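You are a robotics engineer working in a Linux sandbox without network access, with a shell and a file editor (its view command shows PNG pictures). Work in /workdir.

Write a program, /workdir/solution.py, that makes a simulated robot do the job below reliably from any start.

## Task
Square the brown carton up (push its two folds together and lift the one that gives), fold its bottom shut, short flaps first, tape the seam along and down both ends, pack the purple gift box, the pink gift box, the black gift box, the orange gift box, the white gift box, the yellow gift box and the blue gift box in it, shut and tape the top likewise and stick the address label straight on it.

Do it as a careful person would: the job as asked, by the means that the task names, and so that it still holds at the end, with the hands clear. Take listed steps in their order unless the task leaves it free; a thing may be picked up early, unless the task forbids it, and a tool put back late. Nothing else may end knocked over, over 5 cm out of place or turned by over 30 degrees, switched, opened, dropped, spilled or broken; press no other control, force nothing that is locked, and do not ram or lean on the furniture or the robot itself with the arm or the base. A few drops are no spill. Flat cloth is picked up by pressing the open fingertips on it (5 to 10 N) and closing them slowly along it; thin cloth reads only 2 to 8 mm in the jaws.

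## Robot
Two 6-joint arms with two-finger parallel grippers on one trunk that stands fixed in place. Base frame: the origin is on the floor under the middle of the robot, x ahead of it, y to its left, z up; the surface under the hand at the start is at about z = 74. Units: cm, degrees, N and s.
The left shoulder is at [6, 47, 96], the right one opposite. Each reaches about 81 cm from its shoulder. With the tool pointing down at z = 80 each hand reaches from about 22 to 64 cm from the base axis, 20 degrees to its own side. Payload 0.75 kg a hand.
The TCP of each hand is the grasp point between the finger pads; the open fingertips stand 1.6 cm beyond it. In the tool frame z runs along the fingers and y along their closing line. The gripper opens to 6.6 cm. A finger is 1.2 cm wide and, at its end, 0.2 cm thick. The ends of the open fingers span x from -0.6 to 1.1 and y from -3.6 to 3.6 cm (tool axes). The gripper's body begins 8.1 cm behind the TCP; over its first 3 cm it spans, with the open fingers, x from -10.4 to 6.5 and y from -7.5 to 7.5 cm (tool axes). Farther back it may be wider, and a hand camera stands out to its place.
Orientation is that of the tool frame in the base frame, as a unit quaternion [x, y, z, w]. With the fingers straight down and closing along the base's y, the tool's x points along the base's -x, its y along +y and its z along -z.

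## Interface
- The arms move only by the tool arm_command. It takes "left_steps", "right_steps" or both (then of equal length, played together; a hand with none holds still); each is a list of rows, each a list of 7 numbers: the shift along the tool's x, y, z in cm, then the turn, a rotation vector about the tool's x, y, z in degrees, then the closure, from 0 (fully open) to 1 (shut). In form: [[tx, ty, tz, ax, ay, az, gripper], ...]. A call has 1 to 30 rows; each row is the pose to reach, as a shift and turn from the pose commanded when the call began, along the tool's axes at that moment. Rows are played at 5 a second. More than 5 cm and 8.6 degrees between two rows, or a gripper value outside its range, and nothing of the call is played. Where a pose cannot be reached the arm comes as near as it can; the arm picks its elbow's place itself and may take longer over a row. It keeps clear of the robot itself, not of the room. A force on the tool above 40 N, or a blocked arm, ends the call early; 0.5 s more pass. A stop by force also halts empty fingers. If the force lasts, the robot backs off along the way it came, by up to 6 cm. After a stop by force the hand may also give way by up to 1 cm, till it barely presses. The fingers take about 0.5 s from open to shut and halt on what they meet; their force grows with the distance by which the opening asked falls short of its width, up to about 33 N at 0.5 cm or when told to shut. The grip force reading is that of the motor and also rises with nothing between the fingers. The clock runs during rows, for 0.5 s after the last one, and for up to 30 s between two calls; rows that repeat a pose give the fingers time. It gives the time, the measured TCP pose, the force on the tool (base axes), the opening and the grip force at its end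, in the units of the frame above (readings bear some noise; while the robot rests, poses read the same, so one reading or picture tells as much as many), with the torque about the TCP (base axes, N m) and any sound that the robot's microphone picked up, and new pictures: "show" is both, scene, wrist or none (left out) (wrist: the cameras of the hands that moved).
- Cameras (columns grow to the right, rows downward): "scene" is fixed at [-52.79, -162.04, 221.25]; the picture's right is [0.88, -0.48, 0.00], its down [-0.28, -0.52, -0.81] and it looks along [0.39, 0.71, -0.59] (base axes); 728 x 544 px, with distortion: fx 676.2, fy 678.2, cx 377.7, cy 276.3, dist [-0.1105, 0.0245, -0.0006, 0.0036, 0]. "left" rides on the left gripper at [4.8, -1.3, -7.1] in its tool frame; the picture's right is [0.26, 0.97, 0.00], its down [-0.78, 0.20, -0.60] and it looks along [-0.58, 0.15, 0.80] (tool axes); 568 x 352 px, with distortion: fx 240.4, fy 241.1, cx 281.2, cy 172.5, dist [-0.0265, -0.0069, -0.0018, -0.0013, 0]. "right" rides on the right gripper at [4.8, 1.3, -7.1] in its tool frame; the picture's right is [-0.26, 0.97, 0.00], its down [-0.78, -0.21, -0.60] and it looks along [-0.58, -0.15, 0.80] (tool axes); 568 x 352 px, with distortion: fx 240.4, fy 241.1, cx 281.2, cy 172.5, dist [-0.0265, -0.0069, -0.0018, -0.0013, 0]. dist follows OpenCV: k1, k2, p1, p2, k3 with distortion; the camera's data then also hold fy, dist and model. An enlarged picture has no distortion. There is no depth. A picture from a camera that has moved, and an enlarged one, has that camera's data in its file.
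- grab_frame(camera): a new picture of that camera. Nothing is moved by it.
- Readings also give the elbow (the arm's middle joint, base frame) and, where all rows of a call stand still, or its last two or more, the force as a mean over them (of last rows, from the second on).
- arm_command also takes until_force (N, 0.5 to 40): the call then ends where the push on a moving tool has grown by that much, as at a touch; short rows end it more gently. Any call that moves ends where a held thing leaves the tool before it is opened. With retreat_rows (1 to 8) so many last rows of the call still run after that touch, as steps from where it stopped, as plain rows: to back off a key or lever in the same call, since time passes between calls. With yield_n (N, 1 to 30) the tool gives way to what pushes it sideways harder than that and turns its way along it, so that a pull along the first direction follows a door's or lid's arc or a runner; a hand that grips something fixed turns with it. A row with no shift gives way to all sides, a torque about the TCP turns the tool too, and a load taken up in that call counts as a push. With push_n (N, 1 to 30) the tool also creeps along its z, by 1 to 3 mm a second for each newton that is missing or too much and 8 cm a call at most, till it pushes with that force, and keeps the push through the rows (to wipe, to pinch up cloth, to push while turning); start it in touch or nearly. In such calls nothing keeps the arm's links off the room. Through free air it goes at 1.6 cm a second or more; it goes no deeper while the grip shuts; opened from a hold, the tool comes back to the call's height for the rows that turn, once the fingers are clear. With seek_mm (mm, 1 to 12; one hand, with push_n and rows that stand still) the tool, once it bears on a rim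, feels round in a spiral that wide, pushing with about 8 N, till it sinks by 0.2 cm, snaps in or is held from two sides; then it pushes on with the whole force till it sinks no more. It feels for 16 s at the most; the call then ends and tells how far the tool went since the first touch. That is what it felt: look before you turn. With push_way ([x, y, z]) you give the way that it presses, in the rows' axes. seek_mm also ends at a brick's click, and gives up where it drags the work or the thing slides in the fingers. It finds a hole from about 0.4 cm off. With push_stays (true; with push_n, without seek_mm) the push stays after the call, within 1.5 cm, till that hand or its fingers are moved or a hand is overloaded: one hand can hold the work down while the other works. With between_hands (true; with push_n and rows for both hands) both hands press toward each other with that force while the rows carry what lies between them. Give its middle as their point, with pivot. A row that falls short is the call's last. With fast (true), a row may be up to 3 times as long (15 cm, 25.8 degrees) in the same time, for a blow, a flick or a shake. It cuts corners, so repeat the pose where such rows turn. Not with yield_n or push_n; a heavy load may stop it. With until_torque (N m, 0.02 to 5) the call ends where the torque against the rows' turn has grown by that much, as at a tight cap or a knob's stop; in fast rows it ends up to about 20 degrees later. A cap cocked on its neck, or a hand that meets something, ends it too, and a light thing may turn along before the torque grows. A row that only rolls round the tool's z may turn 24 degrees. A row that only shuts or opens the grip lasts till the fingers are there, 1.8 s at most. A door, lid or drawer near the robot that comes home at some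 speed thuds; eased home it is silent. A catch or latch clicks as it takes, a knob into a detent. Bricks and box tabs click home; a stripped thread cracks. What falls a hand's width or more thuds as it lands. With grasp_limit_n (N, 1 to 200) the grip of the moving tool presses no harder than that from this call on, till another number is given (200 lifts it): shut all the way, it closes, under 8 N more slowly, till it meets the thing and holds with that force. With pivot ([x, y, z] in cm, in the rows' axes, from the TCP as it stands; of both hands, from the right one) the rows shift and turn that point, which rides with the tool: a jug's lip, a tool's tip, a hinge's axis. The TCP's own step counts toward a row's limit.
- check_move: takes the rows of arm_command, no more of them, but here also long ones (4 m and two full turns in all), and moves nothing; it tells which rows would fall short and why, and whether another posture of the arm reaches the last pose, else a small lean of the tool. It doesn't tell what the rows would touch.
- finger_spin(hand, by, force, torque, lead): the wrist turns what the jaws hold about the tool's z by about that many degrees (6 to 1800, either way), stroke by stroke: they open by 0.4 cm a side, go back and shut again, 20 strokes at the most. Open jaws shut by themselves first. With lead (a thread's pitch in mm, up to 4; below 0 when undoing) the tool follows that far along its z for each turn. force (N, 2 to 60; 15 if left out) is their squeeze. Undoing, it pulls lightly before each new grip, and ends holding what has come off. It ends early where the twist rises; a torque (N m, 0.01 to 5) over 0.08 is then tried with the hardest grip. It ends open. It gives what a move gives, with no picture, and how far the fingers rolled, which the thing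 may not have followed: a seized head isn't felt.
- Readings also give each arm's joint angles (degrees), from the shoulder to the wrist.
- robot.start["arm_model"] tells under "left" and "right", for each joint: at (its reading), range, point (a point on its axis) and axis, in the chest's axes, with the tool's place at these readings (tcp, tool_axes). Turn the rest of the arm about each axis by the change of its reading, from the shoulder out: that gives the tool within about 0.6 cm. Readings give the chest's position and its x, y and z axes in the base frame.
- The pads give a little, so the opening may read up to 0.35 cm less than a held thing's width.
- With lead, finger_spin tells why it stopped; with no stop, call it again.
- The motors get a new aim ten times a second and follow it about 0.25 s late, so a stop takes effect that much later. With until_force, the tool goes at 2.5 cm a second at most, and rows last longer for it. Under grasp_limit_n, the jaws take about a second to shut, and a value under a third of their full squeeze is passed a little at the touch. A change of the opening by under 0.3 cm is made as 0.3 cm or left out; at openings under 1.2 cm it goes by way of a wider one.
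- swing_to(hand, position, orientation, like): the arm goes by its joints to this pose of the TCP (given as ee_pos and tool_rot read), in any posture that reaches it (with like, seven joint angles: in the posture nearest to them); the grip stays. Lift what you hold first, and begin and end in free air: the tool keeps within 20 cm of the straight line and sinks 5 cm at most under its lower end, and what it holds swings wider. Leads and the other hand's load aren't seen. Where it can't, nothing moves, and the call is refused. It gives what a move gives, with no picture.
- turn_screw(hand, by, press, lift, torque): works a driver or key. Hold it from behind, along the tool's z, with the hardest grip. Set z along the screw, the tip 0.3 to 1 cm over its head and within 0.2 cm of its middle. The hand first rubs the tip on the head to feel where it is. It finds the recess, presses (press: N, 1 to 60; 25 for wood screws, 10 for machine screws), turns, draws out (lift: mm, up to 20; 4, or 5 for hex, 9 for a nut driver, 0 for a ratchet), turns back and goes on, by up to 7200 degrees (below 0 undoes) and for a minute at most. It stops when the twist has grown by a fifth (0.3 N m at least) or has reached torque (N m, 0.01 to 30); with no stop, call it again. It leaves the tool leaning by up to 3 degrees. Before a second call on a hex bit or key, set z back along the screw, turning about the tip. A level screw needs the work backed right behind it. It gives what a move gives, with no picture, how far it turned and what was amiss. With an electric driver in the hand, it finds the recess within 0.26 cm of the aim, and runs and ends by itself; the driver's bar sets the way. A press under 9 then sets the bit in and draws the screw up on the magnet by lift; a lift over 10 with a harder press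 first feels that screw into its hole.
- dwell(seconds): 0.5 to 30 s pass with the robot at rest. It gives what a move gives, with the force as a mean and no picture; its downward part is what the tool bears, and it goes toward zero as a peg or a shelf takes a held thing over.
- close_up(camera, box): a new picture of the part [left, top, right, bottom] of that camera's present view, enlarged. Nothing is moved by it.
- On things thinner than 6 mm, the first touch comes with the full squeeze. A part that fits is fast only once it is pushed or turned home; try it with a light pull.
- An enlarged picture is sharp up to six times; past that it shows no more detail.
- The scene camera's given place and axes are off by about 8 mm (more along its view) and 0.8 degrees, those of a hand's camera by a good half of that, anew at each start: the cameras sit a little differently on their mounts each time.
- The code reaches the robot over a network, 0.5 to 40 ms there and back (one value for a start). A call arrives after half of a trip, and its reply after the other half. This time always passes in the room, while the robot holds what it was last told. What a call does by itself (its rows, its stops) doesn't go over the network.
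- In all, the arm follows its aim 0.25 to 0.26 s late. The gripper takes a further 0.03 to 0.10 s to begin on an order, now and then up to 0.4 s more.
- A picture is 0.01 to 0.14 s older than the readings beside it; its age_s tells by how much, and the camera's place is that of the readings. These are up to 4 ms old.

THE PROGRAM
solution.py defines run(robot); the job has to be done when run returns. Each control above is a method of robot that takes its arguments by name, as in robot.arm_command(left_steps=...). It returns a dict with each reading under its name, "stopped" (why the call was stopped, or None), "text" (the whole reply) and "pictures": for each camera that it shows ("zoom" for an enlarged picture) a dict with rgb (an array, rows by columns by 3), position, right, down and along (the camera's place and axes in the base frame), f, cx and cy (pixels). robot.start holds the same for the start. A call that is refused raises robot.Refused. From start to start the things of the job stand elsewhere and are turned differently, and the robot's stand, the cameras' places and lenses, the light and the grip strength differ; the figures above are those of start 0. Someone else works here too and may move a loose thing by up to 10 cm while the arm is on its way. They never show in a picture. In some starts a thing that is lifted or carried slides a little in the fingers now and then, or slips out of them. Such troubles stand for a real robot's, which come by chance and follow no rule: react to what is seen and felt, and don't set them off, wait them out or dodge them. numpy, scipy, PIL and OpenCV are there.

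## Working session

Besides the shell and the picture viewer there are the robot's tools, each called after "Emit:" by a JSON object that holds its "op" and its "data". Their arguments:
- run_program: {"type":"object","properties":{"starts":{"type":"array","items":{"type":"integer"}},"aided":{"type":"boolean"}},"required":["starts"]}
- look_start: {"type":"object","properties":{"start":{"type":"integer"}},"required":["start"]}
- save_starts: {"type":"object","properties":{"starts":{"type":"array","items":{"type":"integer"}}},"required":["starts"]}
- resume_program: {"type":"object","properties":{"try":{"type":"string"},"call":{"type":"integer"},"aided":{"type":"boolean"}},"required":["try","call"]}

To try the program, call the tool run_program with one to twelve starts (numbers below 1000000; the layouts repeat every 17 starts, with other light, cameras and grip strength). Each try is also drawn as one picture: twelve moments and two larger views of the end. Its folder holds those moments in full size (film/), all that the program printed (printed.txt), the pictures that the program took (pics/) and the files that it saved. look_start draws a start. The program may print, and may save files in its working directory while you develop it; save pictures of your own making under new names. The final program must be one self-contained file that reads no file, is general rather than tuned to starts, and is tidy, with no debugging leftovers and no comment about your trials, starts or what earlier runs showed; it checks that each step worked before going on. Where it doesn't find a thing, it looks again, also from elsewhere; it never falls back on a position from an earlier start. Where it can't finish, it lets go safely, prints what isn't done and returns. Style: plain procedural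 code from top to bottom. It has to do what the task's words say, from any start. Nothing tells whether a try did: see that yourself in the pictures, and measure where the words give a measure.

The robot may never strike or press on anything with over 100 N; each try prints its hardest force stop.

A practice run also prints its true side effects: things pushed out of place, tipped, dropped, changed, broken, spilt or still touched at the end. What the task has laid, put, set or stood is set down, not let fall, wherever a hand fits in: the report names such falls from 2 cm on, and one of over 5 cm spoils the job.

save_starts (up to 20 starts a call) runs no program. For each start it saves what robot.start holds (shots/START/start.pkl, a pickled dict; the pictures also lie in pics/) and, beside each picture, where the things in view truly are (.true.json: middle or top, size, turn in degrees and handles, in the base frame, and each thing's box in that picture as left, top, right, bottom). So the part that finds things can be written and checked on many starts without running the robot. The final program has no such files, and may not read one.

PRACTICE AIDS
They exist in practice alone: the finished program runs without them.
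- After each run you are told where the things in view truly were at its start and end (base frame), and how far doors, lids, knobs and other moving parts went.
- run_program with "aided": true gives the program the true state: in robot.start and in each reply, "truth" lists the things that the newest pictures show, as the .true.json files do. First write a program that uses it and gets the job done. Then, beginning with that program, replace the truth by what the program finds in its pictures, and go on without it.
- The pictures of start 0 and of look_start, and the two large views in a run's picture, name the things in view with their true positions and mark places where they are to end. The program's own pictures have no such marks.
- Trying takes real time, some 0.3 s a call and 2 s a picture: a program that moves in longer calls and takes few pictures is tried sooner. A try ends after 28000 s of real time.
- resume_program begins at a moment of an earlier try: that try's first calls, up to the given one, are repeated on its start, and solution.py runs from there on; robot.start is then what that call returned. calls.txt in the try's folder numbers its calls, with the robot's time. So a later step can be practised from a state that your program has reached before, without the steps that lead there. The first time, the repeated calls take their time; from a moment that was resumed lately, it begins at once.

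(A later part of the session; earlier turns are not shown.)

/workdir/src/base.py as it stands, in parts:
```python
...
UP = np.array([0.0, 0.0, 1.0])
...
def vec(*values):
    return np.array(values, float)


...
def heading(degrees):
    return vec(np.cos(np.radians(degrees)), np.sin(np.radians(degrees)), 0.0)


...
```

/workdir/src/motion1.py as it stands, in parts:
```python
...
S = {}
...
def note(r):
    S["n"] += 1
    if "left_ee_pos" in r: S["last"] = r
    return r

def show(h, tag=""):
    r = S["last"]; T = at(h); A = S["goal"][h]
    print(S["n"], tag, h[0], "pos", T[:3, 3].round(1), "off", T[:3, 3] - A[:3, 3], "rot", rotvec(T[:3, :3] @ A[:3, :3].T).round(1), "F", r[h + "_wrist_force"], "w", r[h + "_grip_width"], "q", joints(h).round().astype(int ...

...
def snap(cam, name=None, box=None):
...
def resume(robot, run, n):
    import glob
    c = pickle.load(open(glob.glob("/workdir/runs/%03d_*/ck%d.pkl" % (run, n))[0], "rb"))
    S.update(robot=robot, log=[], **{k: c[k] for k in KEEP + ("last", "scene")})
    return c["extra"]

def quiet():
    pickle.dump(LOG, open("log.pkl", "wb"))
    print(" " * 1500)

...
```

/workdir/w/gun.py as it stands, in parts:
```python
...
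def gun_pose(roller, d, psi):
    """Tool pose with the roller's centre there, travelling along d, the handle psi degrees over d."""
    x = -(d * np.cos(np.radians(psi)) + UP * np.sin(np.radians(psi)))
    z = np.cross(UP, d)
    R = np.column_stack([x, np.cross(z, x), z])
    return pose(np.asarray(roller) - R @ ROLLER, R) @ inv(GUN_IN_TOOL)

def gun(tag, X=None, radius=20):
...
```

View /workdir/w/m.png

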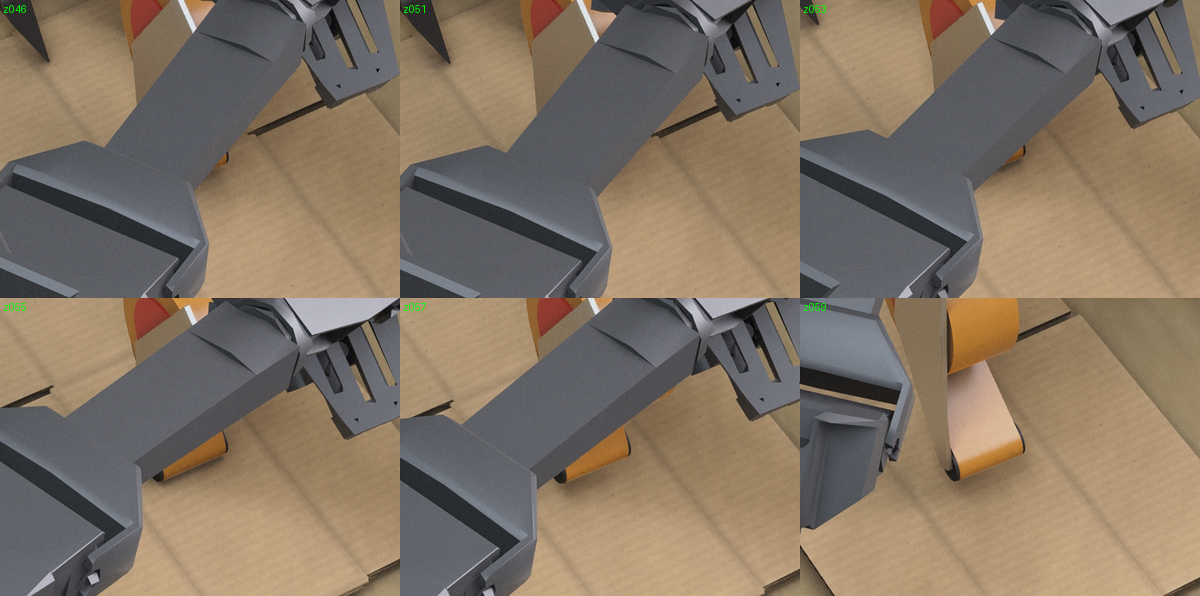

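```bash
cd /workdir && ls && cat src/base.py
```

```text
__pycache__
lp.sh
mk.sh
pics
pm.sh
runs
shots
solution.py
src
start0
w
import numpy as np
import cv2
from scipy.spatial.transform import Rotation

HANDS = ("left", "right")
UP = np.array([0.0, 0.0, 1.0])
TABLE = 74.0
UPPER_ARM, FOREARM, HAND_LENGTH, ELBOW_OFFSET = 30.6, 30.0, 20.0, 11.27
JOINT_LOW = np.array([-175.0, -104.0, 2.0, -175.0, -105.0, -175.0])
JOINT_HIGH = np.array([175.0, 70.0, 178.0, 175.0, 126.0, 175.0])
SHOULDER = {"left": np.array([6.0, 47.0, 96.0]), "right": np.array([6.0, -47.0, 96.0])}
SIDE = {"left": 1.0, "right": -1.0}


def vec(*values):
    return np.array(values, float)


def unit(v):
    v = np.asarray(v, float)
    return v / np.linalg.norm(v)


def turn(axis, degrees):
    return Rotation.from_rotvec(unit(axis) * np.radians(degrees)).as_matrix()


def pose(position, axes=None):
    T = np.eye(4)
    T[:3, 3] = position
    if axes is not None:
        T[:3, :3] = axes
    return T


def inv(T):
    return pose(-T[:3, :3].T @ T[:3, 3], T[:3, :3].T)


def apply(T, points):
    return np.asarray(points, float) @ T[:3, :3].T + T[:3, 3]


def rotvec(R):
    return np.degrees(Rotation.from_matrix(R).as_rotvec())


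def from_rotvec(v):
    return Rotation.from_rotvec(np.radians(v)).as_matrix()


def tool_axes(along, closing):
    """Tool frame with the fingers along `along`, closing as near to `closing` as can be."""
    z = unit(along)
    y = unit(np.asarray(closing, float) - z * np.dot(closing, z))
    return np.column_stack([np.cross(y, z), y, z])


def heading(degrees):
    return vec(np.cos(np.radians(degrees)), np.sin(np.radians(degrees)), 0.0)


def wrap(degrees, period=360.0):
    return (degrees + period / 2) % period - period / 2


def blend(A, B, t):
    return pose(A[:3, 3] + t * (B[:3, 3] - A[:3, 3]),
                A[:3, :3] @ from_rotvec(t * rotvec(A[:3, :3].T @ B[:3, :3])))


def rot_y(d):
    c, s = np.cos(np.radians(d)), np.sin(np.radians(d))
    return np.array([[c, 0, s], [0, 1, 0], [-s, 0, c]])


def rot_z(d):
    c, s = np.cos(np.radians(d)), np.sin(np.radians(d))
    return np.array([[c, -s, 0], [s, c, 0], [0, 0, 1]])


def arm_frames(hand, q):
    """Elbow, wrist and tool pose for the six joint angles."""
    s = SIDE[hand]
    waist = rot_z(-s * q[0])
    elbow = SHOULDER[hand] + waist @ rot_y(q[1] + ELBOW_OFFSET) @ UP * UPPER_ARM
    fore = waist @ rot_y(q[1] + q[2])
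    wrist = elbow + fore @ UP * FOREARM
    axes = fore @ rot_z(-s * q[3]) @ rot_y(q[4]) @ rot_z(-s * q[5])
    return elbow, wrist, pose(wrist + axes[:, 2] * HAND_LENGTH, axes)


def arm_postures(hand, T):
    """Both wrist postures (elbow up) that give this tool pose, each with its margin to the joint limits."""
    s = SIDE[hand]
    w = T[:3, 3] - T[:3, 2] * HAND_LENGTH - SHOULDER[hand]
    reach = np.linalg.norm(w)
    cosine = (reach ** 2 - UPPER_ARM ** 2 - FOREARM ** 2) / (2 * UPPER_ARM * FOREARM)
    if abs(cosine) > 1:
        return []
    bend = np.arccos(cosine)
    upper = np.degrees(np.arctan2(np.hypot(w[0], w[1]), w[2])
                       - np.arctan2(FOREARM * np.sin(bend), UPPER_ARM + FOREARM * cosine))
    q = [-s * np.degrees(np.arctan2(w[1], w[0])), upper - ELBOW_OFFSET, np.degrees(bend) + ELBOW_OFFSET]
    M = (rot_z(-s * q[0]) @ rot_y(q[1] + q[2])).T @ T[:3, :3]
    pitch = np.degrees(np.arccos(np.clip(M[2, 2], -1, 1)))
    first, last = np.degrees(np.arctan2(M[1, 2], M[0, 2])), np.degrees(np.arctan2(M[2, 1], -M[2, 0]))
    out = []
    for a, b, c in ((first, pitch, last), (wrap(first + 180), -pitch, wrap(last + 180))):
        full = np.array(q + [-s * a, b, -s * c])
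        margin = min((full - JOINT_LOW).min(), (JOINT_HIGH - full).min(), np.degrees(bend) - 10)
        out.append((full, margin))
    return out
```

```bash
cd /workdir && cat src/motion1.py w/gun.py w/e9.py w/e11.py w/e12.py; cat mk.sh lp.sh pm.sh
```

```text
import pickle, os
from PIL import Image
np.set_printoptions(precision=2, suppress=True, linewidth=200)
S = {}
LOG = []
FRICTION = vec(0.12, 0.85, 0.37, 0.12, 0.16, 0.23)
SAG_GAIN = vec(0.0, 0.155, 0.08, 0.8, 0.4, 1.0)
SAG_BIAS = vec(0.0, 0.15, 0.0, 0.0, 0.0, 0.0)

def joint_lines(hand, q):
    elbow, wrist, T = arm_frames(hand, q)
    s = SIDE[hand]
    waist = rot_z(-s * q[0])
    fore = waist @ rot_y(q[1] + q[2])
    axes = np.array([-s * UP, waist[:, 1], waist[:, 1], -s * fore[:, 2], (fore @ rot_z(-s * q[3]))[:, 1], -s * T[:3, 2]])
    return axes, np.array([SHOULDER[hand], SHOULDER[hand], elbow, wrist, wrist, wrist]), T

def sag(hand, q):
    axes, points, T = joint_lines(hand, q)
    masses = [(0.8, points[1] + 0.7 * (points[2] - points[1]), 1), (0.75, points[2] + 0.6 * (points[3] - points[2]), 2), (0.9, apply(T, vec(-1, 0, -13)), 5)]
    torque = np.zeros(6)
    for kg, centre, last in masses:
        torque[:last + 1] += (np.cross((centre - points) / 100, -9.81 * kg * UP) * axes).sum(1)[:last + 1]
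    return SAG_BIAS + SAG_GAIN * torque

def friction(hand, q):
    f = FRICTION.copy()
    f[1] = 0.35 + 0.53 * abs(sag(hand, q)[1])
    return f

def read_pose(r, h):
    return pose(r[h + "_ee_pos"], Rotation.from_quat(r[h + "_tool_rot"]).as_matrix())

def joints(h):
    return np.delete(S["last"][h + "_joint angles"], 2)

def solve(h, T, near):
    P = arm_postures(h, T)
    if not P:
        raise ValueError("out of reach %s %s" % (h, T[:3, 3]))
    return min(P, key=lambda p: np.abs(p[0] - near).sum())

def begin(robot):
    S.update(robot=robot, last=robot.start, aim={h: read_pose(robot.start, h) for h in HANDS}, grip={h: 0.0 for h in HANDS}, n=0, log=[], slack={h: np.zeros(6) for h in HANDS}, trim={h: np.zeros(6) for h in HANDS}, offs={h: np.zeros(6) for h in HANDS})
    S["goal"] = {h: at(h) for h in HANDS}
    S["q"] = {h: joints(h) for h in HANDS}

def at(h):
    return read_pose(S["last"], h)

def note(r):
    S["n"] += 1
    if "left_ee_pos" in r: S["last"] = r
    return r

def show(h, tag=""):
    r = S["last"]; T = at(h); A = S["goal"][h]
    print(S["n"], tag, h[0], "pos", T[:3, 3].round(1), "off", T[:3, 3] - A[:3, 3], "rot", rotvec(T[:3, :3] @ A[:3, :3].T).round(1), "F", r[h + "_wrist_force"], "w", r[h + "_grip_width"], "q", joints(h).round().astype(int))

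def rows_for(h, poses, grips):
    I = inv(S["aim"][h])
    return [[float(v) for v in (*(I @ T)[:3, 3], *rotvec((I @ T)[:3, :3]), g)] for T, g in zip(poses, grips)]

def move(left=None, right=None, grip=None, cm=2.8, deg=6.0, hold=0, pivot=None, **kw):
    goals = {h: (g if isinstance(g, list) else [g]) for h, g in (("left", left), ("right", right)) if g is not None}
    tracks = {h: [] for h in goals}
    prev = {h: S["goal"][h] for h in goals}
    for k in range(max(len(g) for g in goals.values())):
        nxt = {h: g[min(k, len(g) - 1)] for h, g in goals.items()}
        n = max(int(np.ceil(max(np.linalg.norm(nxt[h][:3, 3] - prev[h][:3, 3]) / cm, np.linalg.norm(rotvec(prev[h][:3, :3].T @ nxt[h][:3, :3])) / deg, 1e-6) - 1e-9)) for h in goals)
        for h in goals:
            tracks[h] += [blend(prev[h], nxt[h], (i + 1) / n) for i in range(n)]
        prev = nxt
    plan = {}
    for h in goals:
        tracks[h] += [tracks[h][-1]] * hold
        if grip is not None:
            S["grip"][h] = grip.get(h, S["grip"][h]) if isinstance(grip, dict) else grip
        q, slack, plan[h] = S["q"][h], S["slack"][h], []
        worst = 99
        for T in tracks[h]:
            new, m = solve(h, T, q); worst = min(worst, m)
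            if np.abs(new - q).max() > 30: print("JUMP", h, q, new)
            slack = np.clip(slack + (new - q) / 0.15, -1, 1); q = new
            plan[h].append((T, q, slack, arm_frames(h, q - sag(h, q) + friction(h, q) * slack + S["trim"][h])[2]))
        if worst < 0: print("LIMIT", h, worst)
    total = len(next(iter(plan.values())))
    for i in range(0, total, 30):
        args = {h + "_steps": rows_for(h, [x[3] for x in t[i:i + 30]], [S["grip"][h]] * 30) for h, t in plan.items()}
        r = note(S["robot"].arm_command(**args, **kw))
        for h, t in plan.items():
            S["goal"][h], S["q"][h], S["slack"][h], S["aim"][h] = t[i:i + 30][-1]
        for h in plan:
            LOG.append((h, S["q"][h], solve(h, S["aim"][h], S["q"][h])[0], solve(h, at(h), S["q"][h])[0], S["slack"][h], r[h + "_wrist_force"], S["n"]))
        if r["stopped"]:
            print("STOP", S["n"], r["stopped"])
            if kw.get("until_force") is None: quiet(); raise SystemExit
            for h in plan:
                S["aim"][h] = at(h); S["goal"][h] = at(h); S["q"][h] = joints(h); S["slack"][h] = np.zeros(6)
            break
    return r

def swing(h, T, like=None):
    q = solve(h, T, S["q"][h] if like is None else like)[0]
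    slack = np.clip((q - joints(h)) / 0.5, -1, 1)
    qc = q - sag(h, q) + friction(h, q) * slack + S["trim"][h]
    A = arm_frames(h, qc)[2]
    r = note(S["robot"].swing_to(hand=h, position=[float(v) for v in A[:3, 3]], orientation=[float(v) for v in Rotation.from_matrix(A[:3, :3]).as_quat()], like=[float(v) for v in np.insert(qc, 2, 0.0)]))
    S["goal"][h], S["q"][h], S["slack"][h], S["aim"][h] = T, q, slack, A
    if r["stopped"]: print("STOP", r["stopped"])
    return r

def grip(h, g, rows=3, **kw):
    S["grip"][h] = g
    r = note(S["robot"].arm_command(**{h + "_steps": [[0, 0, 0, 0, 0, 0, g]] * rows}, **kw))
    if r["stopped"]: print("STOP", r["stopped"])

def sh(h, d):
    return pose(S["goal"][h][:3, 3] + d, S["goal"][h][:3, :3])

def snap(cam, name=None, box=None):
    r = S["robot"].grab_frame(camera=cam) if box is None else S["robot"].close_up(camera=cam, box=[int(b) for b in box])
    note(r)
    p = next(iter(r["pictures"].values()))
    S["truth"] = r.get("truth")
    if name:
        Image.fromarray(p["rgb"]).save(name + ".png")
        pickle.dump(p | {"truth": r.get("truth"), "tools": {h: at(h) for h in HANDS}, "q": {h: joints(h) for h in HANDS}}, open(name + ".pkl", "wb"))
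    return p

def project(p, X):
    d = np.atleast_2d(X) - p["position"]
    z = d @ p["along"]
    x, y = d @ p["right"] / z, d @ p["down"] / z
    if "dist" in p:
        k1, k2, p1, p2, k3 = p["dist"]
        r2 = x * x + y * y
        g = 1 + r2 * (k1 + r2 * (k2 + r2 * k3))
        x, y = x * g + 2 * p1 * x * y + p2 * (r2 + 2 * x * x), y * g + p1 * (r2 + 2 * y * y) + 2 * p2 * x * y
    return np.column_stack([p["cx"] + p["f"] * x, p["cy"] + p.get("fy", p["f"]) * y])

def zoom(name, X, radius):
    p = S["robot"].start["pictures"]["scene"] if "scene" not in S else S["scene"]
    u, v = project(p, X)[0]
    r = radius * p["f"] / np.linalg.norm(X - p["position"])
    return snap("scene", name, [max(0, u - r * 1.33), max(0, v - r), min(727, u + r * 1.33), min(543, v + r)])

def truth(name, t=None):
    t = t or S.get("truth") or S["robot"].start["truth"]
    t = t["things"] if isinstance(t, dict) else t
    return next((x for x in t if x["name"] == name), None)

def down(p, yaw=0.0):
    return pose(p, tool_axes(-UP, heading(yaw + 90)))

def tip_pose(tip, along, closing):
    R = tool_axes(along, closing)
    return pose(np.asarray(tip) - R[:, 2] * 1.6 - R[:, 0] * 0.25, R)

def angles(X=None, radius=25):
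    name = "s%03d" % (S["n"] + 1)
    if X is None: snap("scene", name)
    else: zoom(name, X, radius)
    t = S["truth"]; t = t["things"] if isinstance(t, dict) else t
    short = lambda s: "".join(w[0] for w in s.replace("brown carton", "").replace("bottom", "B").replace("top", "T").replace("flap", "").replace("wall", "W").replace("red tape", "").split()) or "C"
    print("   ", S["n"], "; ".join("%s %s" % (short(x["name"]), "%d" % x["now"] if "now" in x else (x.get("centre", x.get("top")), x.get("yaw"), x.get("tilt"))) for x in sorted(t, key=lambda x: x["name"]) if "carton" in x["name"] or "tape" in x["name"]))
    return t

KEEP = ("aim", "grip", "n", "goal", "q", "slack", "trim", "offs")
def checkpoint(**extra):
    pickle.dump({k: S[k] for k in KEEP} | {"last": {k: v for k, v in S["last"].items() if k != "pictures"}, "scene": S.get("scene") or S["robot"].start["pictures"]["scene"], "extra": extra}, open("ck%d.pkl" % S["n"], "wb"))
    print("CHECKPOINT", S["n"])

def resume(robot, run, n):
    import glob
    c = pickle.load(open(glob.glob("/workdir/runs/%03d_*/ck%d.pkl" % (run, n))[0], "rb"))
    S.update(robot=robot, log=[], **{k: c[k] for k in KEEP + ("last", "scene")})
    return c["extra"]

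def quiet():
    pickle.dump(LOG, open("log.pkl", "wb"))
    print(" " * 1500)

def flat_frame():
    b = truth("brown carton back wall") or truth("brown carton left wall")
    v = -unit(b["axis"]); u = np.cross(UP, v)
    o = vec(*b["centre"][:2], TABLE) + (17 * u if "back" in b["name"] else -3.5 * u)
    return o, u, v

def put(point, world, R):
    """Tool pose with axes R that brings this point of the tool to that place."""
    return pose(np.asarray(world, float) - R @ np.asarray(point, float), R)

def lean(direction, degrees):
    return -UP * np.cos(np.radians(degrees)) + unit(direction) * np.sin(np.radians(degrees))

TIP = vec(0.25, 0, 1.6)

def lag(h):
    return at(h)[:3, 3] - S["goal"][h][:3, 3]

def touch(h, way, most=3.0, step=0.5, depth=0.45):
    """Steps along `way` till the tool stays behind by `depth`; gives the pose read there."""
    way = unit(way)
    move(**{h: sh(h, way * 0.4)}, cm=0.4)
    base = max(-0.3, min(0.3, -lag(h) @ way))
    for _ in range(int(most / step)):
        behind = -lag(h) @ way - base
        if behind > depth: return at(h)
        move(**{h: sh(h, way * step)}, cm=0.5)
    print("NO TOUCH")
    return at(h)

def force(h):
    return np.array(S["last"][h + "_wrist_force"])

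GUN_IN_TOOL = pose((0.65, 1.7, 10.1), rot_y(5) @ np.column_stack([(0, 0, 1), (0, 1, 0), (-1, 0, 0)]))
ROLLER = vec(14.15, -5.1, 0.0)

def gun_pose(roller, d, psi):
    """Tool pose with the roller's centre there, travelling along d, the handle psi degrees over d."""
    x = -(d * np.cos(np.radians(psi)) + UP * np.sin(np.radians(psi)))
    z = np.cross(UP, d)
    R = np.column_stack([x, np.cross(z, x), z])
    return pose(np.asarray(roller) - R @ ROLLER, R) @ inv(GUN_IN_TOOL)

def gun(tag, X=None, radius=20):
    zoom("z%03d" % (S["n"] + 1), apply(at("right") @ GUN_IN_TOOL, ROLLER) if X is None else X, radius)
    g = truth("red tape gun")
    t = S["truth"]; t = t["things"] if isinstance(t, dict) else t
    extra = [x for x in t if "tape" in x["name"] and "gun" not in x["name"]]
    if g:
        I = inv(at("right"))
        print("   ", tag, S["n"], "tilt", g.get("tilt"), "centre in tool", apply(I, g["centre"]).round(1), "w", S["last"]["right_grip_width"], "roller", apply(at("right") @ GUN_IN_TOOL, ROLLER).round(1), extra)
    else: print("   ", tag, S["n"], extra)

def run(robot):
    e = resume(robot, 19, 14); o, u, v, z = e["o"], e["u"], e["v"], e["z"]
    P = lambda a, b, c: o + a * u + b * v + c * UP
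    R = lambda a, c, t=12: put((0.25, -3.3, 1.6), P(a, -1, c), tool_axes(lean(u, t), u))
    move(right=R(-30.3, 0.7), cm=0.5); move(right=R(-28.3, 0.7), cm=0.5)
    move(right=R(-24.4, 0.7), cm=0.7); show("right"); show("left")
    def arc(th):
        c = vec(-10.6 - 17 * np.cos(np.radians(th)), 0.3 + 17 * np.sin(np.radians(th)))
        d = unit(vec(13.4, 0.3) - c)
        c = c + d * np.interp(th, [2, 30, 60, 120], [3.2, 2.6, 1.6, 1.2])
        return R(c[0], c[1], np.interp(th, [20, 120], [12, 45]))
    for a0, a1 in ((2, 30), (30, 60), (60, 90), (90, 105), (105, 120)):
        move(right=[arc(a) for a in np.linspace(a0, a1, 8)[1:]]); show("right"); show("left"); angles(P(0, 0, 8), 24)
        checkpoint(o=o, u=u, v=v)
    move(right=sh("right", -u * 4 + UP * 1)); move(right=sh("right", -u * 10 + UP * 4)); angles(P(0, 0, 8), 24)
    note(robot.dwell(seconds=10)); angles(P(0, 0, 8), 24)
    checkpoint(o=o, u=u, v=v)
    quiet()

def gun(tag, X=None):
    zoom("z%03d" % (S["n"] + 1), at("right")[:3, 3] + at("right")[:3, 2] * 8 if X is None else X, 20)
    g = truth("red tape gun")
    if g:
        I = inv(at("right"))
        print("   ", tag, S["n"], "tilt", g.get("tilt"), "yaw", g["yaw"], "centre in tool", apply(I, g["centre"]).round(1), "handle", apply(I, g["handles"][0]).round(1) if "handles" in g else None, "w", S["last"]["right_grip_width"])

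def run(robot):
    e = resume(robot, 24, 11); G = e["G"]
    H = lambda z, t=0: pose(apply(G, (-8.3, -1.69, z)), G[:3, :3] @ tool_axes(lean(vec(-1, 0, 0), t), vec(0, 1, 0)))
    move(right=H(6)); move(right=H(3.5), cm=1); grip("right", 1, 5); gun("gripped")
    for z in (12, 20, 28):
        move(right=H(z), cm=1.5); show("right"); gun("lift")
    checkpoint(G=G)
    grip("right", 1, 8, grasp_limit_n=10); gun("loose"); snap("right", "h1")
    grip("right", 1, 8, grasp_limit_n=200); gun("firm"); snap("right", "h2")
    checkpoint(G=G)
    A = S["goal"]["right"]
    for t in (-30, -60, 0, 20, 0):
        move(right=pose(A[:3, 3], turn(vec(1, 0, 0), -t) @ A[:3, :3])); show("right"); gun("tilt %d" % t)
    checkpoint(G=G)
    quiet()

def run(robot):
    e = resume(robot, 25, 37)
    o, u, v = vec(45.9, 2.7, 74), heading(91), heading(1)
    P = lambda a, b, c: o + a * u + b * v + c * UP
    L = lambda a, b, c: put(TIP, P(a, b, c), tool_axes(lean(-u, 25), v))
    swing("left", L(8, 0, 8)); move(left=L(8, 0, 2.5)); touch("left", -UP, depth=0.9); show("left")
    K = lambda a, c, psi: gun_pose(P(a, 0, c), -u, psi)
    move(right=[K(-25, 10, 70), K(-6, 8, 60)]); move(right=K(-6, 4, 60)); gun("above", radius=10)
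    touch("right", -UP, depth=0.5); show("right"); gun("down", radius=10)
    z = apply(S["goal"]["right"] @ GUN_IN_TOOL, ROLLER)[2] - TABLE
    checkpoint(z=z)
    for a in (-10, -16):
        move(right=K(a, z, 60), cm=1); show("right"); gun("rolled", radius=10)
    checkpoint(z=z)
    move(right=K(-16, z + 4, 60), cm=1); show("right"); gun("lifted", radius=10)
    checkpoint(z=z)
    move(right=K(-16, z + 4, 90), cm=1); show("right"); gun("tilted", radius=10)
    move(right=K(-16, z + 4, 110), cm=1); show("right"); gun("tilted", radius=10)
    move(right=K(-22, z + 4, 110), cm=1); show("right"); gun("pulled", radius=10)
    quiet()
#!/bin/bash
# usage: mk.sh files...
cat "$@" > /workdir/solution.py && python3 -m py_compile /workdir/solution.py && wc -l /workdir/solution.py
#!/bin/bash
d=$(ls -d /workdir/runs/* | tail -1); echo $d; cut -c1-${1:-260} $d/printed.txt | grep -v '^ *$'
#!/bin/bash
# usage: pm.sh cols scale names...   (mosaic from the last run)
d=$(ls -d /workdir/runs/* | tail -1); c=$1; s=$2; shift 2
rm -f /workdir/w/m.png; cd $d; python3 /workdir/w/mos.py $c $s $(for n in "$@"; do ls $n.png; done)
```

View /workdir/start0/pics/000_scene.png

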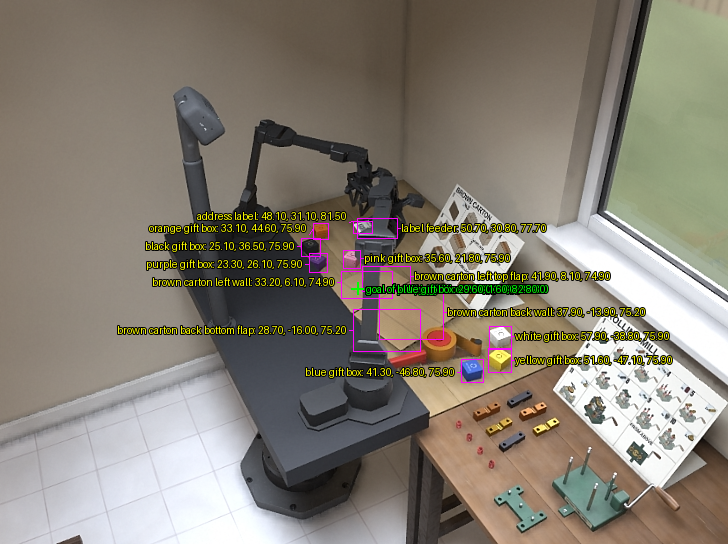

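```bash
cd /workdir && ls shots/14 shots/14/pics w runs runs/021_start14 | head -150; cat shots/14/pics/*scene*.true.json | head -c 6000
```

```text
runs:
002_start13
003_start13
004_start15
005_start13
006_start13
007_start13
008_start13
009_start6
010_start6
011_start12
012_start14
013_start14
014_start14
015_start14
016_start14
017_start14
018_start14
019_start14
020_start14
021_start14
022_start14
023_start14
024_start14
025_start14
026_start14

runs/021_start14:
calls.txt
ck19.pkl
ck21.pkl
ck23.pkl
ck25.pkl
ck27.pkl
ck32.pkl
film
film.png
log.pkl
pics
printed.txt
s019.pkl
s019.png
s021.pkl
s021.png
s023.pkl
s023.png
s025.pkl
s025.png
s027.pkl
s027.png
s030.pkl
s030.png
s032.pkl
s032.png
solution.py

shots/14:
pics
start.pkl

shots/14/pics:
000_left.json
000_left.png
000_left.true.json
000_right.json
000_right.png
000_right.true.json
000_scene.json
000_scene.png
000_scene.true.json

w:
dev.py
e1.py
e10.py
e11.py
e12.py
e2.py
e3.py
e4.py
e5.py
e6.py
e7.py
e8.py
e9.py
gun.py
m.png
m0.png
m1.png
m2.png
mos.py
t1.py
t2.py
t3.py
t4.py
t5.py
t6.py
t7.py
t8.py
truths.py
{"time_s": 0.0, "things": [{"name": "brown carton", "centre": [45.9, 2.7, 74.2], "size": [24.0, 10.1, 0.4], "yaw": -89.0, "tilt": 0, "foot_top_z": [74.0, 74.3]}, {"name": "purple gift box", "centre": [57.8, 40.5, 75.9], "size": [5.0, 5.0, 3.8], "yaw": -136.0, "tilt": 0, "foot_top_z": [74.0, 77.8], "box": [342, 176, 361, 198]}, {"name": "brown carton inside", "top": [41.4, 2.6, 82.8], "size": [22.8, 15.8], "yaw": -89.0}, {"name": "pink gift box", "centre": [43.4, 30.6, 75.9], "size": [5.0, 5.0, 3.8], "yaw": -79.0, "tilt": 0, "foot_top_z": [74.0, 77.8], "box": [313, 209, 335, 234]}, {"name": "black gift box", "centre": [35.3, 38.9, 75.9], "size": [5.0, 5.0, 3.8], "yaw": 1.0, "tilt": 0, "foot_top_z": [74.0, 77.8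], "box": [277, 202, 299, 226]}, {"name": "orange gift box", "centre": [43.5, 44.0, 75.9], "size": [5.0, 5.0, 3.8], "yaw": 94.0, "tilt": 0, "foot_top_z": [74.0, 77.8], "box": [295, 184, 315, 207]}, {"name": "white gift box", "centre": [33.1, -46.1, 75.9], "size": [5.0, 5.0, 3.8], "yaw": 173.0, "tilt": 0, "foot_top_z": [74.0, 77.8], "box": [416, 422, 445, 455]}, {"name": "yellow gift box", "centre": [46.2, -47.7, 75.9], "size": [5.0, 5.0, 3.8], "yaw": 86.0, "tilt": 0, "foot_top_z": [74.0, 77.8], "box": [466, 404, 495, 435]}, {"name": "blue gift box", "centre": [57.9, -45.5, 75.9], "size": [5.0, 5.0, 3.8], "yaw": 121.0, "tilt": 0, "foot_top_z": [74.0, 77.8], "box": [500, 377, 528, 407]}, {"name": "address label", "centre": [62.5, 25.3, 81.5], "size": [7.6, 11.4, 0.0], "yaw": -79.0, "tilt": 0, "foot_top_z": [81.4, 81.6], "box": [366, 183, 410, 213]}, {"name": "brown carton left bottom flap", "centre": [36.9, 6.1, 74.9], "handles": [[33.4, 3.3, 75.0]], "moves": "turns", "axis": [0.01, -1.0, 0.03], "pivot": [41.2, 6.1, 74.9], "now": 0.0, "shut_open": [90.0, 0.0], "box": [316, 267, 370, 305]}, {"name": "brown carton back bottom flap", "centre": [36.8, -14.4, 75.2], "handles": [[33.4, -18.4, 75.2]], "moves": "turns", "axis": [0.01, -1.0, 0.0], "pivot": [41.1, -14.4, 75.2], "now": 0.0, "shut_open": [90.0, 0.0], "box": [353, 302, 415, 379]}, {"name": "brown carton left wall", "centre": [45.9, 6.2, 74.9], "moves": "turns", "axis": [-1.0, -0.01, 0.0], "pivot": [46.0, -2.3, 75.0], "now": 2.0, "shut_open": [90.0, 0.0], "box": [353, 251, 400, 300]}, {"name": "brown carton right bottom flap", "centre": [37.2, -17.9, 74.5], "handles": [[33.7, -15.3, 74.4]], "moves": "turns", "axis": [-0.01, 1.0, -0.03], "pivot": [41.5, -17.9, 74.5], "now": -0.0, "shut_open": [90.0, 0.0], "box": [387, 365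, 415, 379]}, {"name": "brown carton front bottom flap", "centre": [36.5, 2.5, 74.2], "handles": [[33.0, 6.4, 74.2]], "moves": "turns", "axis": [-0.01, 1.0, 0.0], "pivot": [40.8, 2.6, 74.2], "now": 0.0, "shut_open": [90.0, 0.0], "box": [314, 275, 369, 333]}, {"name": "brown carton back wall", "centre": [46.2, -14.3, 75.2], "moves": "turns", "axis": [-1.0, -0.01, 0.0], "pivot": [46.3, -26.3, 75.0], "now": 178.0, "shut_open": [90.0, 0.0], "box": [369, 286, 446, 366]}]}
```

```bash
cd /workdir && ls runs/026_start14 runs/025_start14 runs/0{02,03,04,05,06,07,08,09,10,11}*/ | head -220 | tr '\n' ' '; ls pics | head -30
```

```text
runs/002_start13/: calls.txt feeder.png film film.png gun.png pics printed.txt sheet.png sheet_a.png sheet_b.png sheet_c.png sheet_d.png solution.py  runs/003_start13/: calls.txt clear.pkl clear.png film film.png gun_all.pkl gun_all.png gun_front.pkl gun_front.png h0.pkl h0.png h1.pkl h1.png h2.pkl h2.png h3.pkl h3.png h4.pkl h4.png pics printed.txt solution.py  runs/004_start15/: calls.txt film film.png g0.pkl g0.png g1.pkl g1.png g2.pkl g2.png pics printed.txt solution.py  runs/005_start13/: calls.txt ck14.pkl ck8.pkl film film.png pics printed.txt s006.png s008.png s010.png s012.png s014.png s016.png s018.png solution.py  runs/006_start13/: cal.pkl calls.txt data.pkl film film.png left00.pkl left00.png left01.pkl left01.png left02.pkl left02.png left03.pkl left03.png left04.pkl left04.png left05.pkl left05.png left06.pkl left06.png left07.pkl left07.png left08.pkl left08.png left09.pkl left09.png left10.pkl left10.png left11.pkl left11.png left12.pkl left12.png left13.pkl left13.png left14.pkl left14.png left15.pkl left15.png left16.pkl left16.png left17.pkl left17.png left18.pkl left18.png left19.pkl left19.png left20.pkl left20.png left21.pkl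 left21.png left22.pkl left22.png left23.pkl left23.png left24.pkl left24.png left25.pkl left25.png left26.pkl left26.png left27.pkl left27.png left28.pkl left28.png left29.pkl left29.png left30.pkl left30.png left31.pkl left31.png left32.pkl left32.png left33.pkl left33.png left34.pkl left34.png left35.pkl left35.png pics printed.txt right00.pkl right00.png right01.pkl right01.png right02.pkl right02.png right03.pkl right03.png right04.pkl right04.png right05.pkl right05.png right06.pkl right06.png right07.pkl right07.png right08.pkl right08.png right09.pkl right09.png right10.pkl right10.png right11.pkl right11.png right12.pkl right12.png right13.pkl right13.png right14.pkl right14.png right15.pkl right15.png right16.pkl right16.png right17.pkl right17.png right18.pkl right18.png right19.pkl right19.png right20.pkl right20.png right21.pkl right21.png right22.pkl right22.png right23.pkl right23.png right24.pkl right24.png right25.pkl right25.png right26.pkl right26.png right27.pkl right27.png right28.pkl right28.png right29.pkl right29.png right30.pkl right30.png right31.pkl right31.png right32.pkl right32.png right33.pkl right33.png right34.pkl right34.png 
```

View /workdir/runs/002_start13/sheet.png

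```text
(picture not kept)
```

View /workdir/runs/003_start13/gun_all.png

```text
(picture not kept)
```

```bash
cd /workdir && rm -f w/m.png && python3 w/mos.py 2 0.75 runs/003_start13/gun_front.png runs/004_start15/g0.png runs/004_start15/g1.png runs/004_start15/g2.png; ls runs/026_start14; cat w/mos.py
```

```text
calls.txt
ck51.pkl
ck55.pkl
ck57.pkl
film
film.png
pics
printed.txt
solution.py
z046.pkl
z046.png
z051.pkl
z051.png
z053.pkl
z053.png
z055.pkl
z055.png
z057.pkl
z057.png
z059.pkl
z059.png
import sys
from PIL import Image, ImageDraw
args=sys.argv[1:]
cols=int(args[0]); scale=float(args[1]); files=args[2:]
ims=[Image.open(f).convert('RGB') for f in files]
w=max(i.size[0] for i in ims); h=max(i.size[1] for i in ims)
w,h=int(w*scale),int(h*scale)
rows=(len(ims)+cols-1)//cols
M=Image.new('RGB',(w*cols,h*rows))
for j,(i,f) in enumerate(zip(ims,files)):
    i=i.resize((int(i.size[0]*scale),int(i.size[1]*scale)),Image.LANCZOS)
    ImageDraw.Draw(i).text((3,3),f.split('/')[-1][:-4],fill=(0,255,0))
    M.paste(i,((j%cols)*w,(j//cols)*h))
M.save('/workdir/w/m.png')
```

View /workdir/w/m.png

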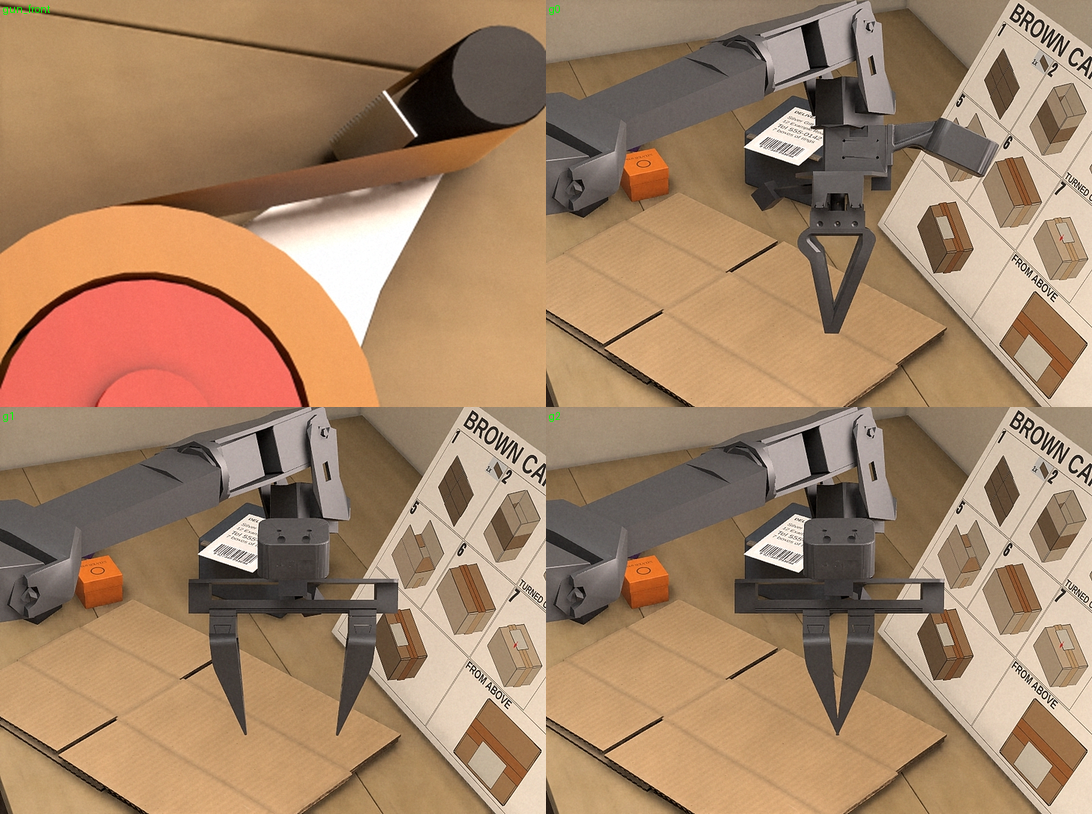

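```bash
cd /workdir && cat > w/e13.py <<'E'

def run(robot):
    e = resume(robot, 26, 51); z = e["z"]
    o, u, v = vec(45.9, 2.7, 74), heading(91), heading(1)
    P = lambda a, b, c: o + a * u + b * v + c * UP
    K = lambda a, c, psi: gun_pose(P(a, 0, c), -u, psi)
    snap("left", "a0")
    R = S["aim"]["right"][:3, :3]
    way = [float(x) for x in R.T @ -UP]
    r = note(robot.arm_command(right_steps=[[0, 0, 0, 0, 0, 0, 1]] * 10, push_n=12, push_way=way)); print(r["text"][:300]); show("right"); snap("left", "a1")
    d = R.T @ -u
    r = note(robot.arm_command(right_steps=[[*map(float, d * 0.6 * (i + 1)), 0, 0, 0, 1] for i in range(20)], push_n=12, push_way=way)); print(r["text"][:300]); show("right"); snap("left", "a2")
    gun("rolled", radius=14)
    d = R.T @ UP
    r = note(robot.arm_command(right_steps=[[*map(float, d * 0.6 * (i + 1)), 0, 0, 0, 1] for i in range(10)])); print(r["text"][:300]); show("right"); snap("left", "a3")
    gun("lifted", radius=14)
    quiet()
E
./mk.sh src/base.py src/motion1.py w/gun.py w/e13.py
```

```text
366 /workdir/solution.py
```

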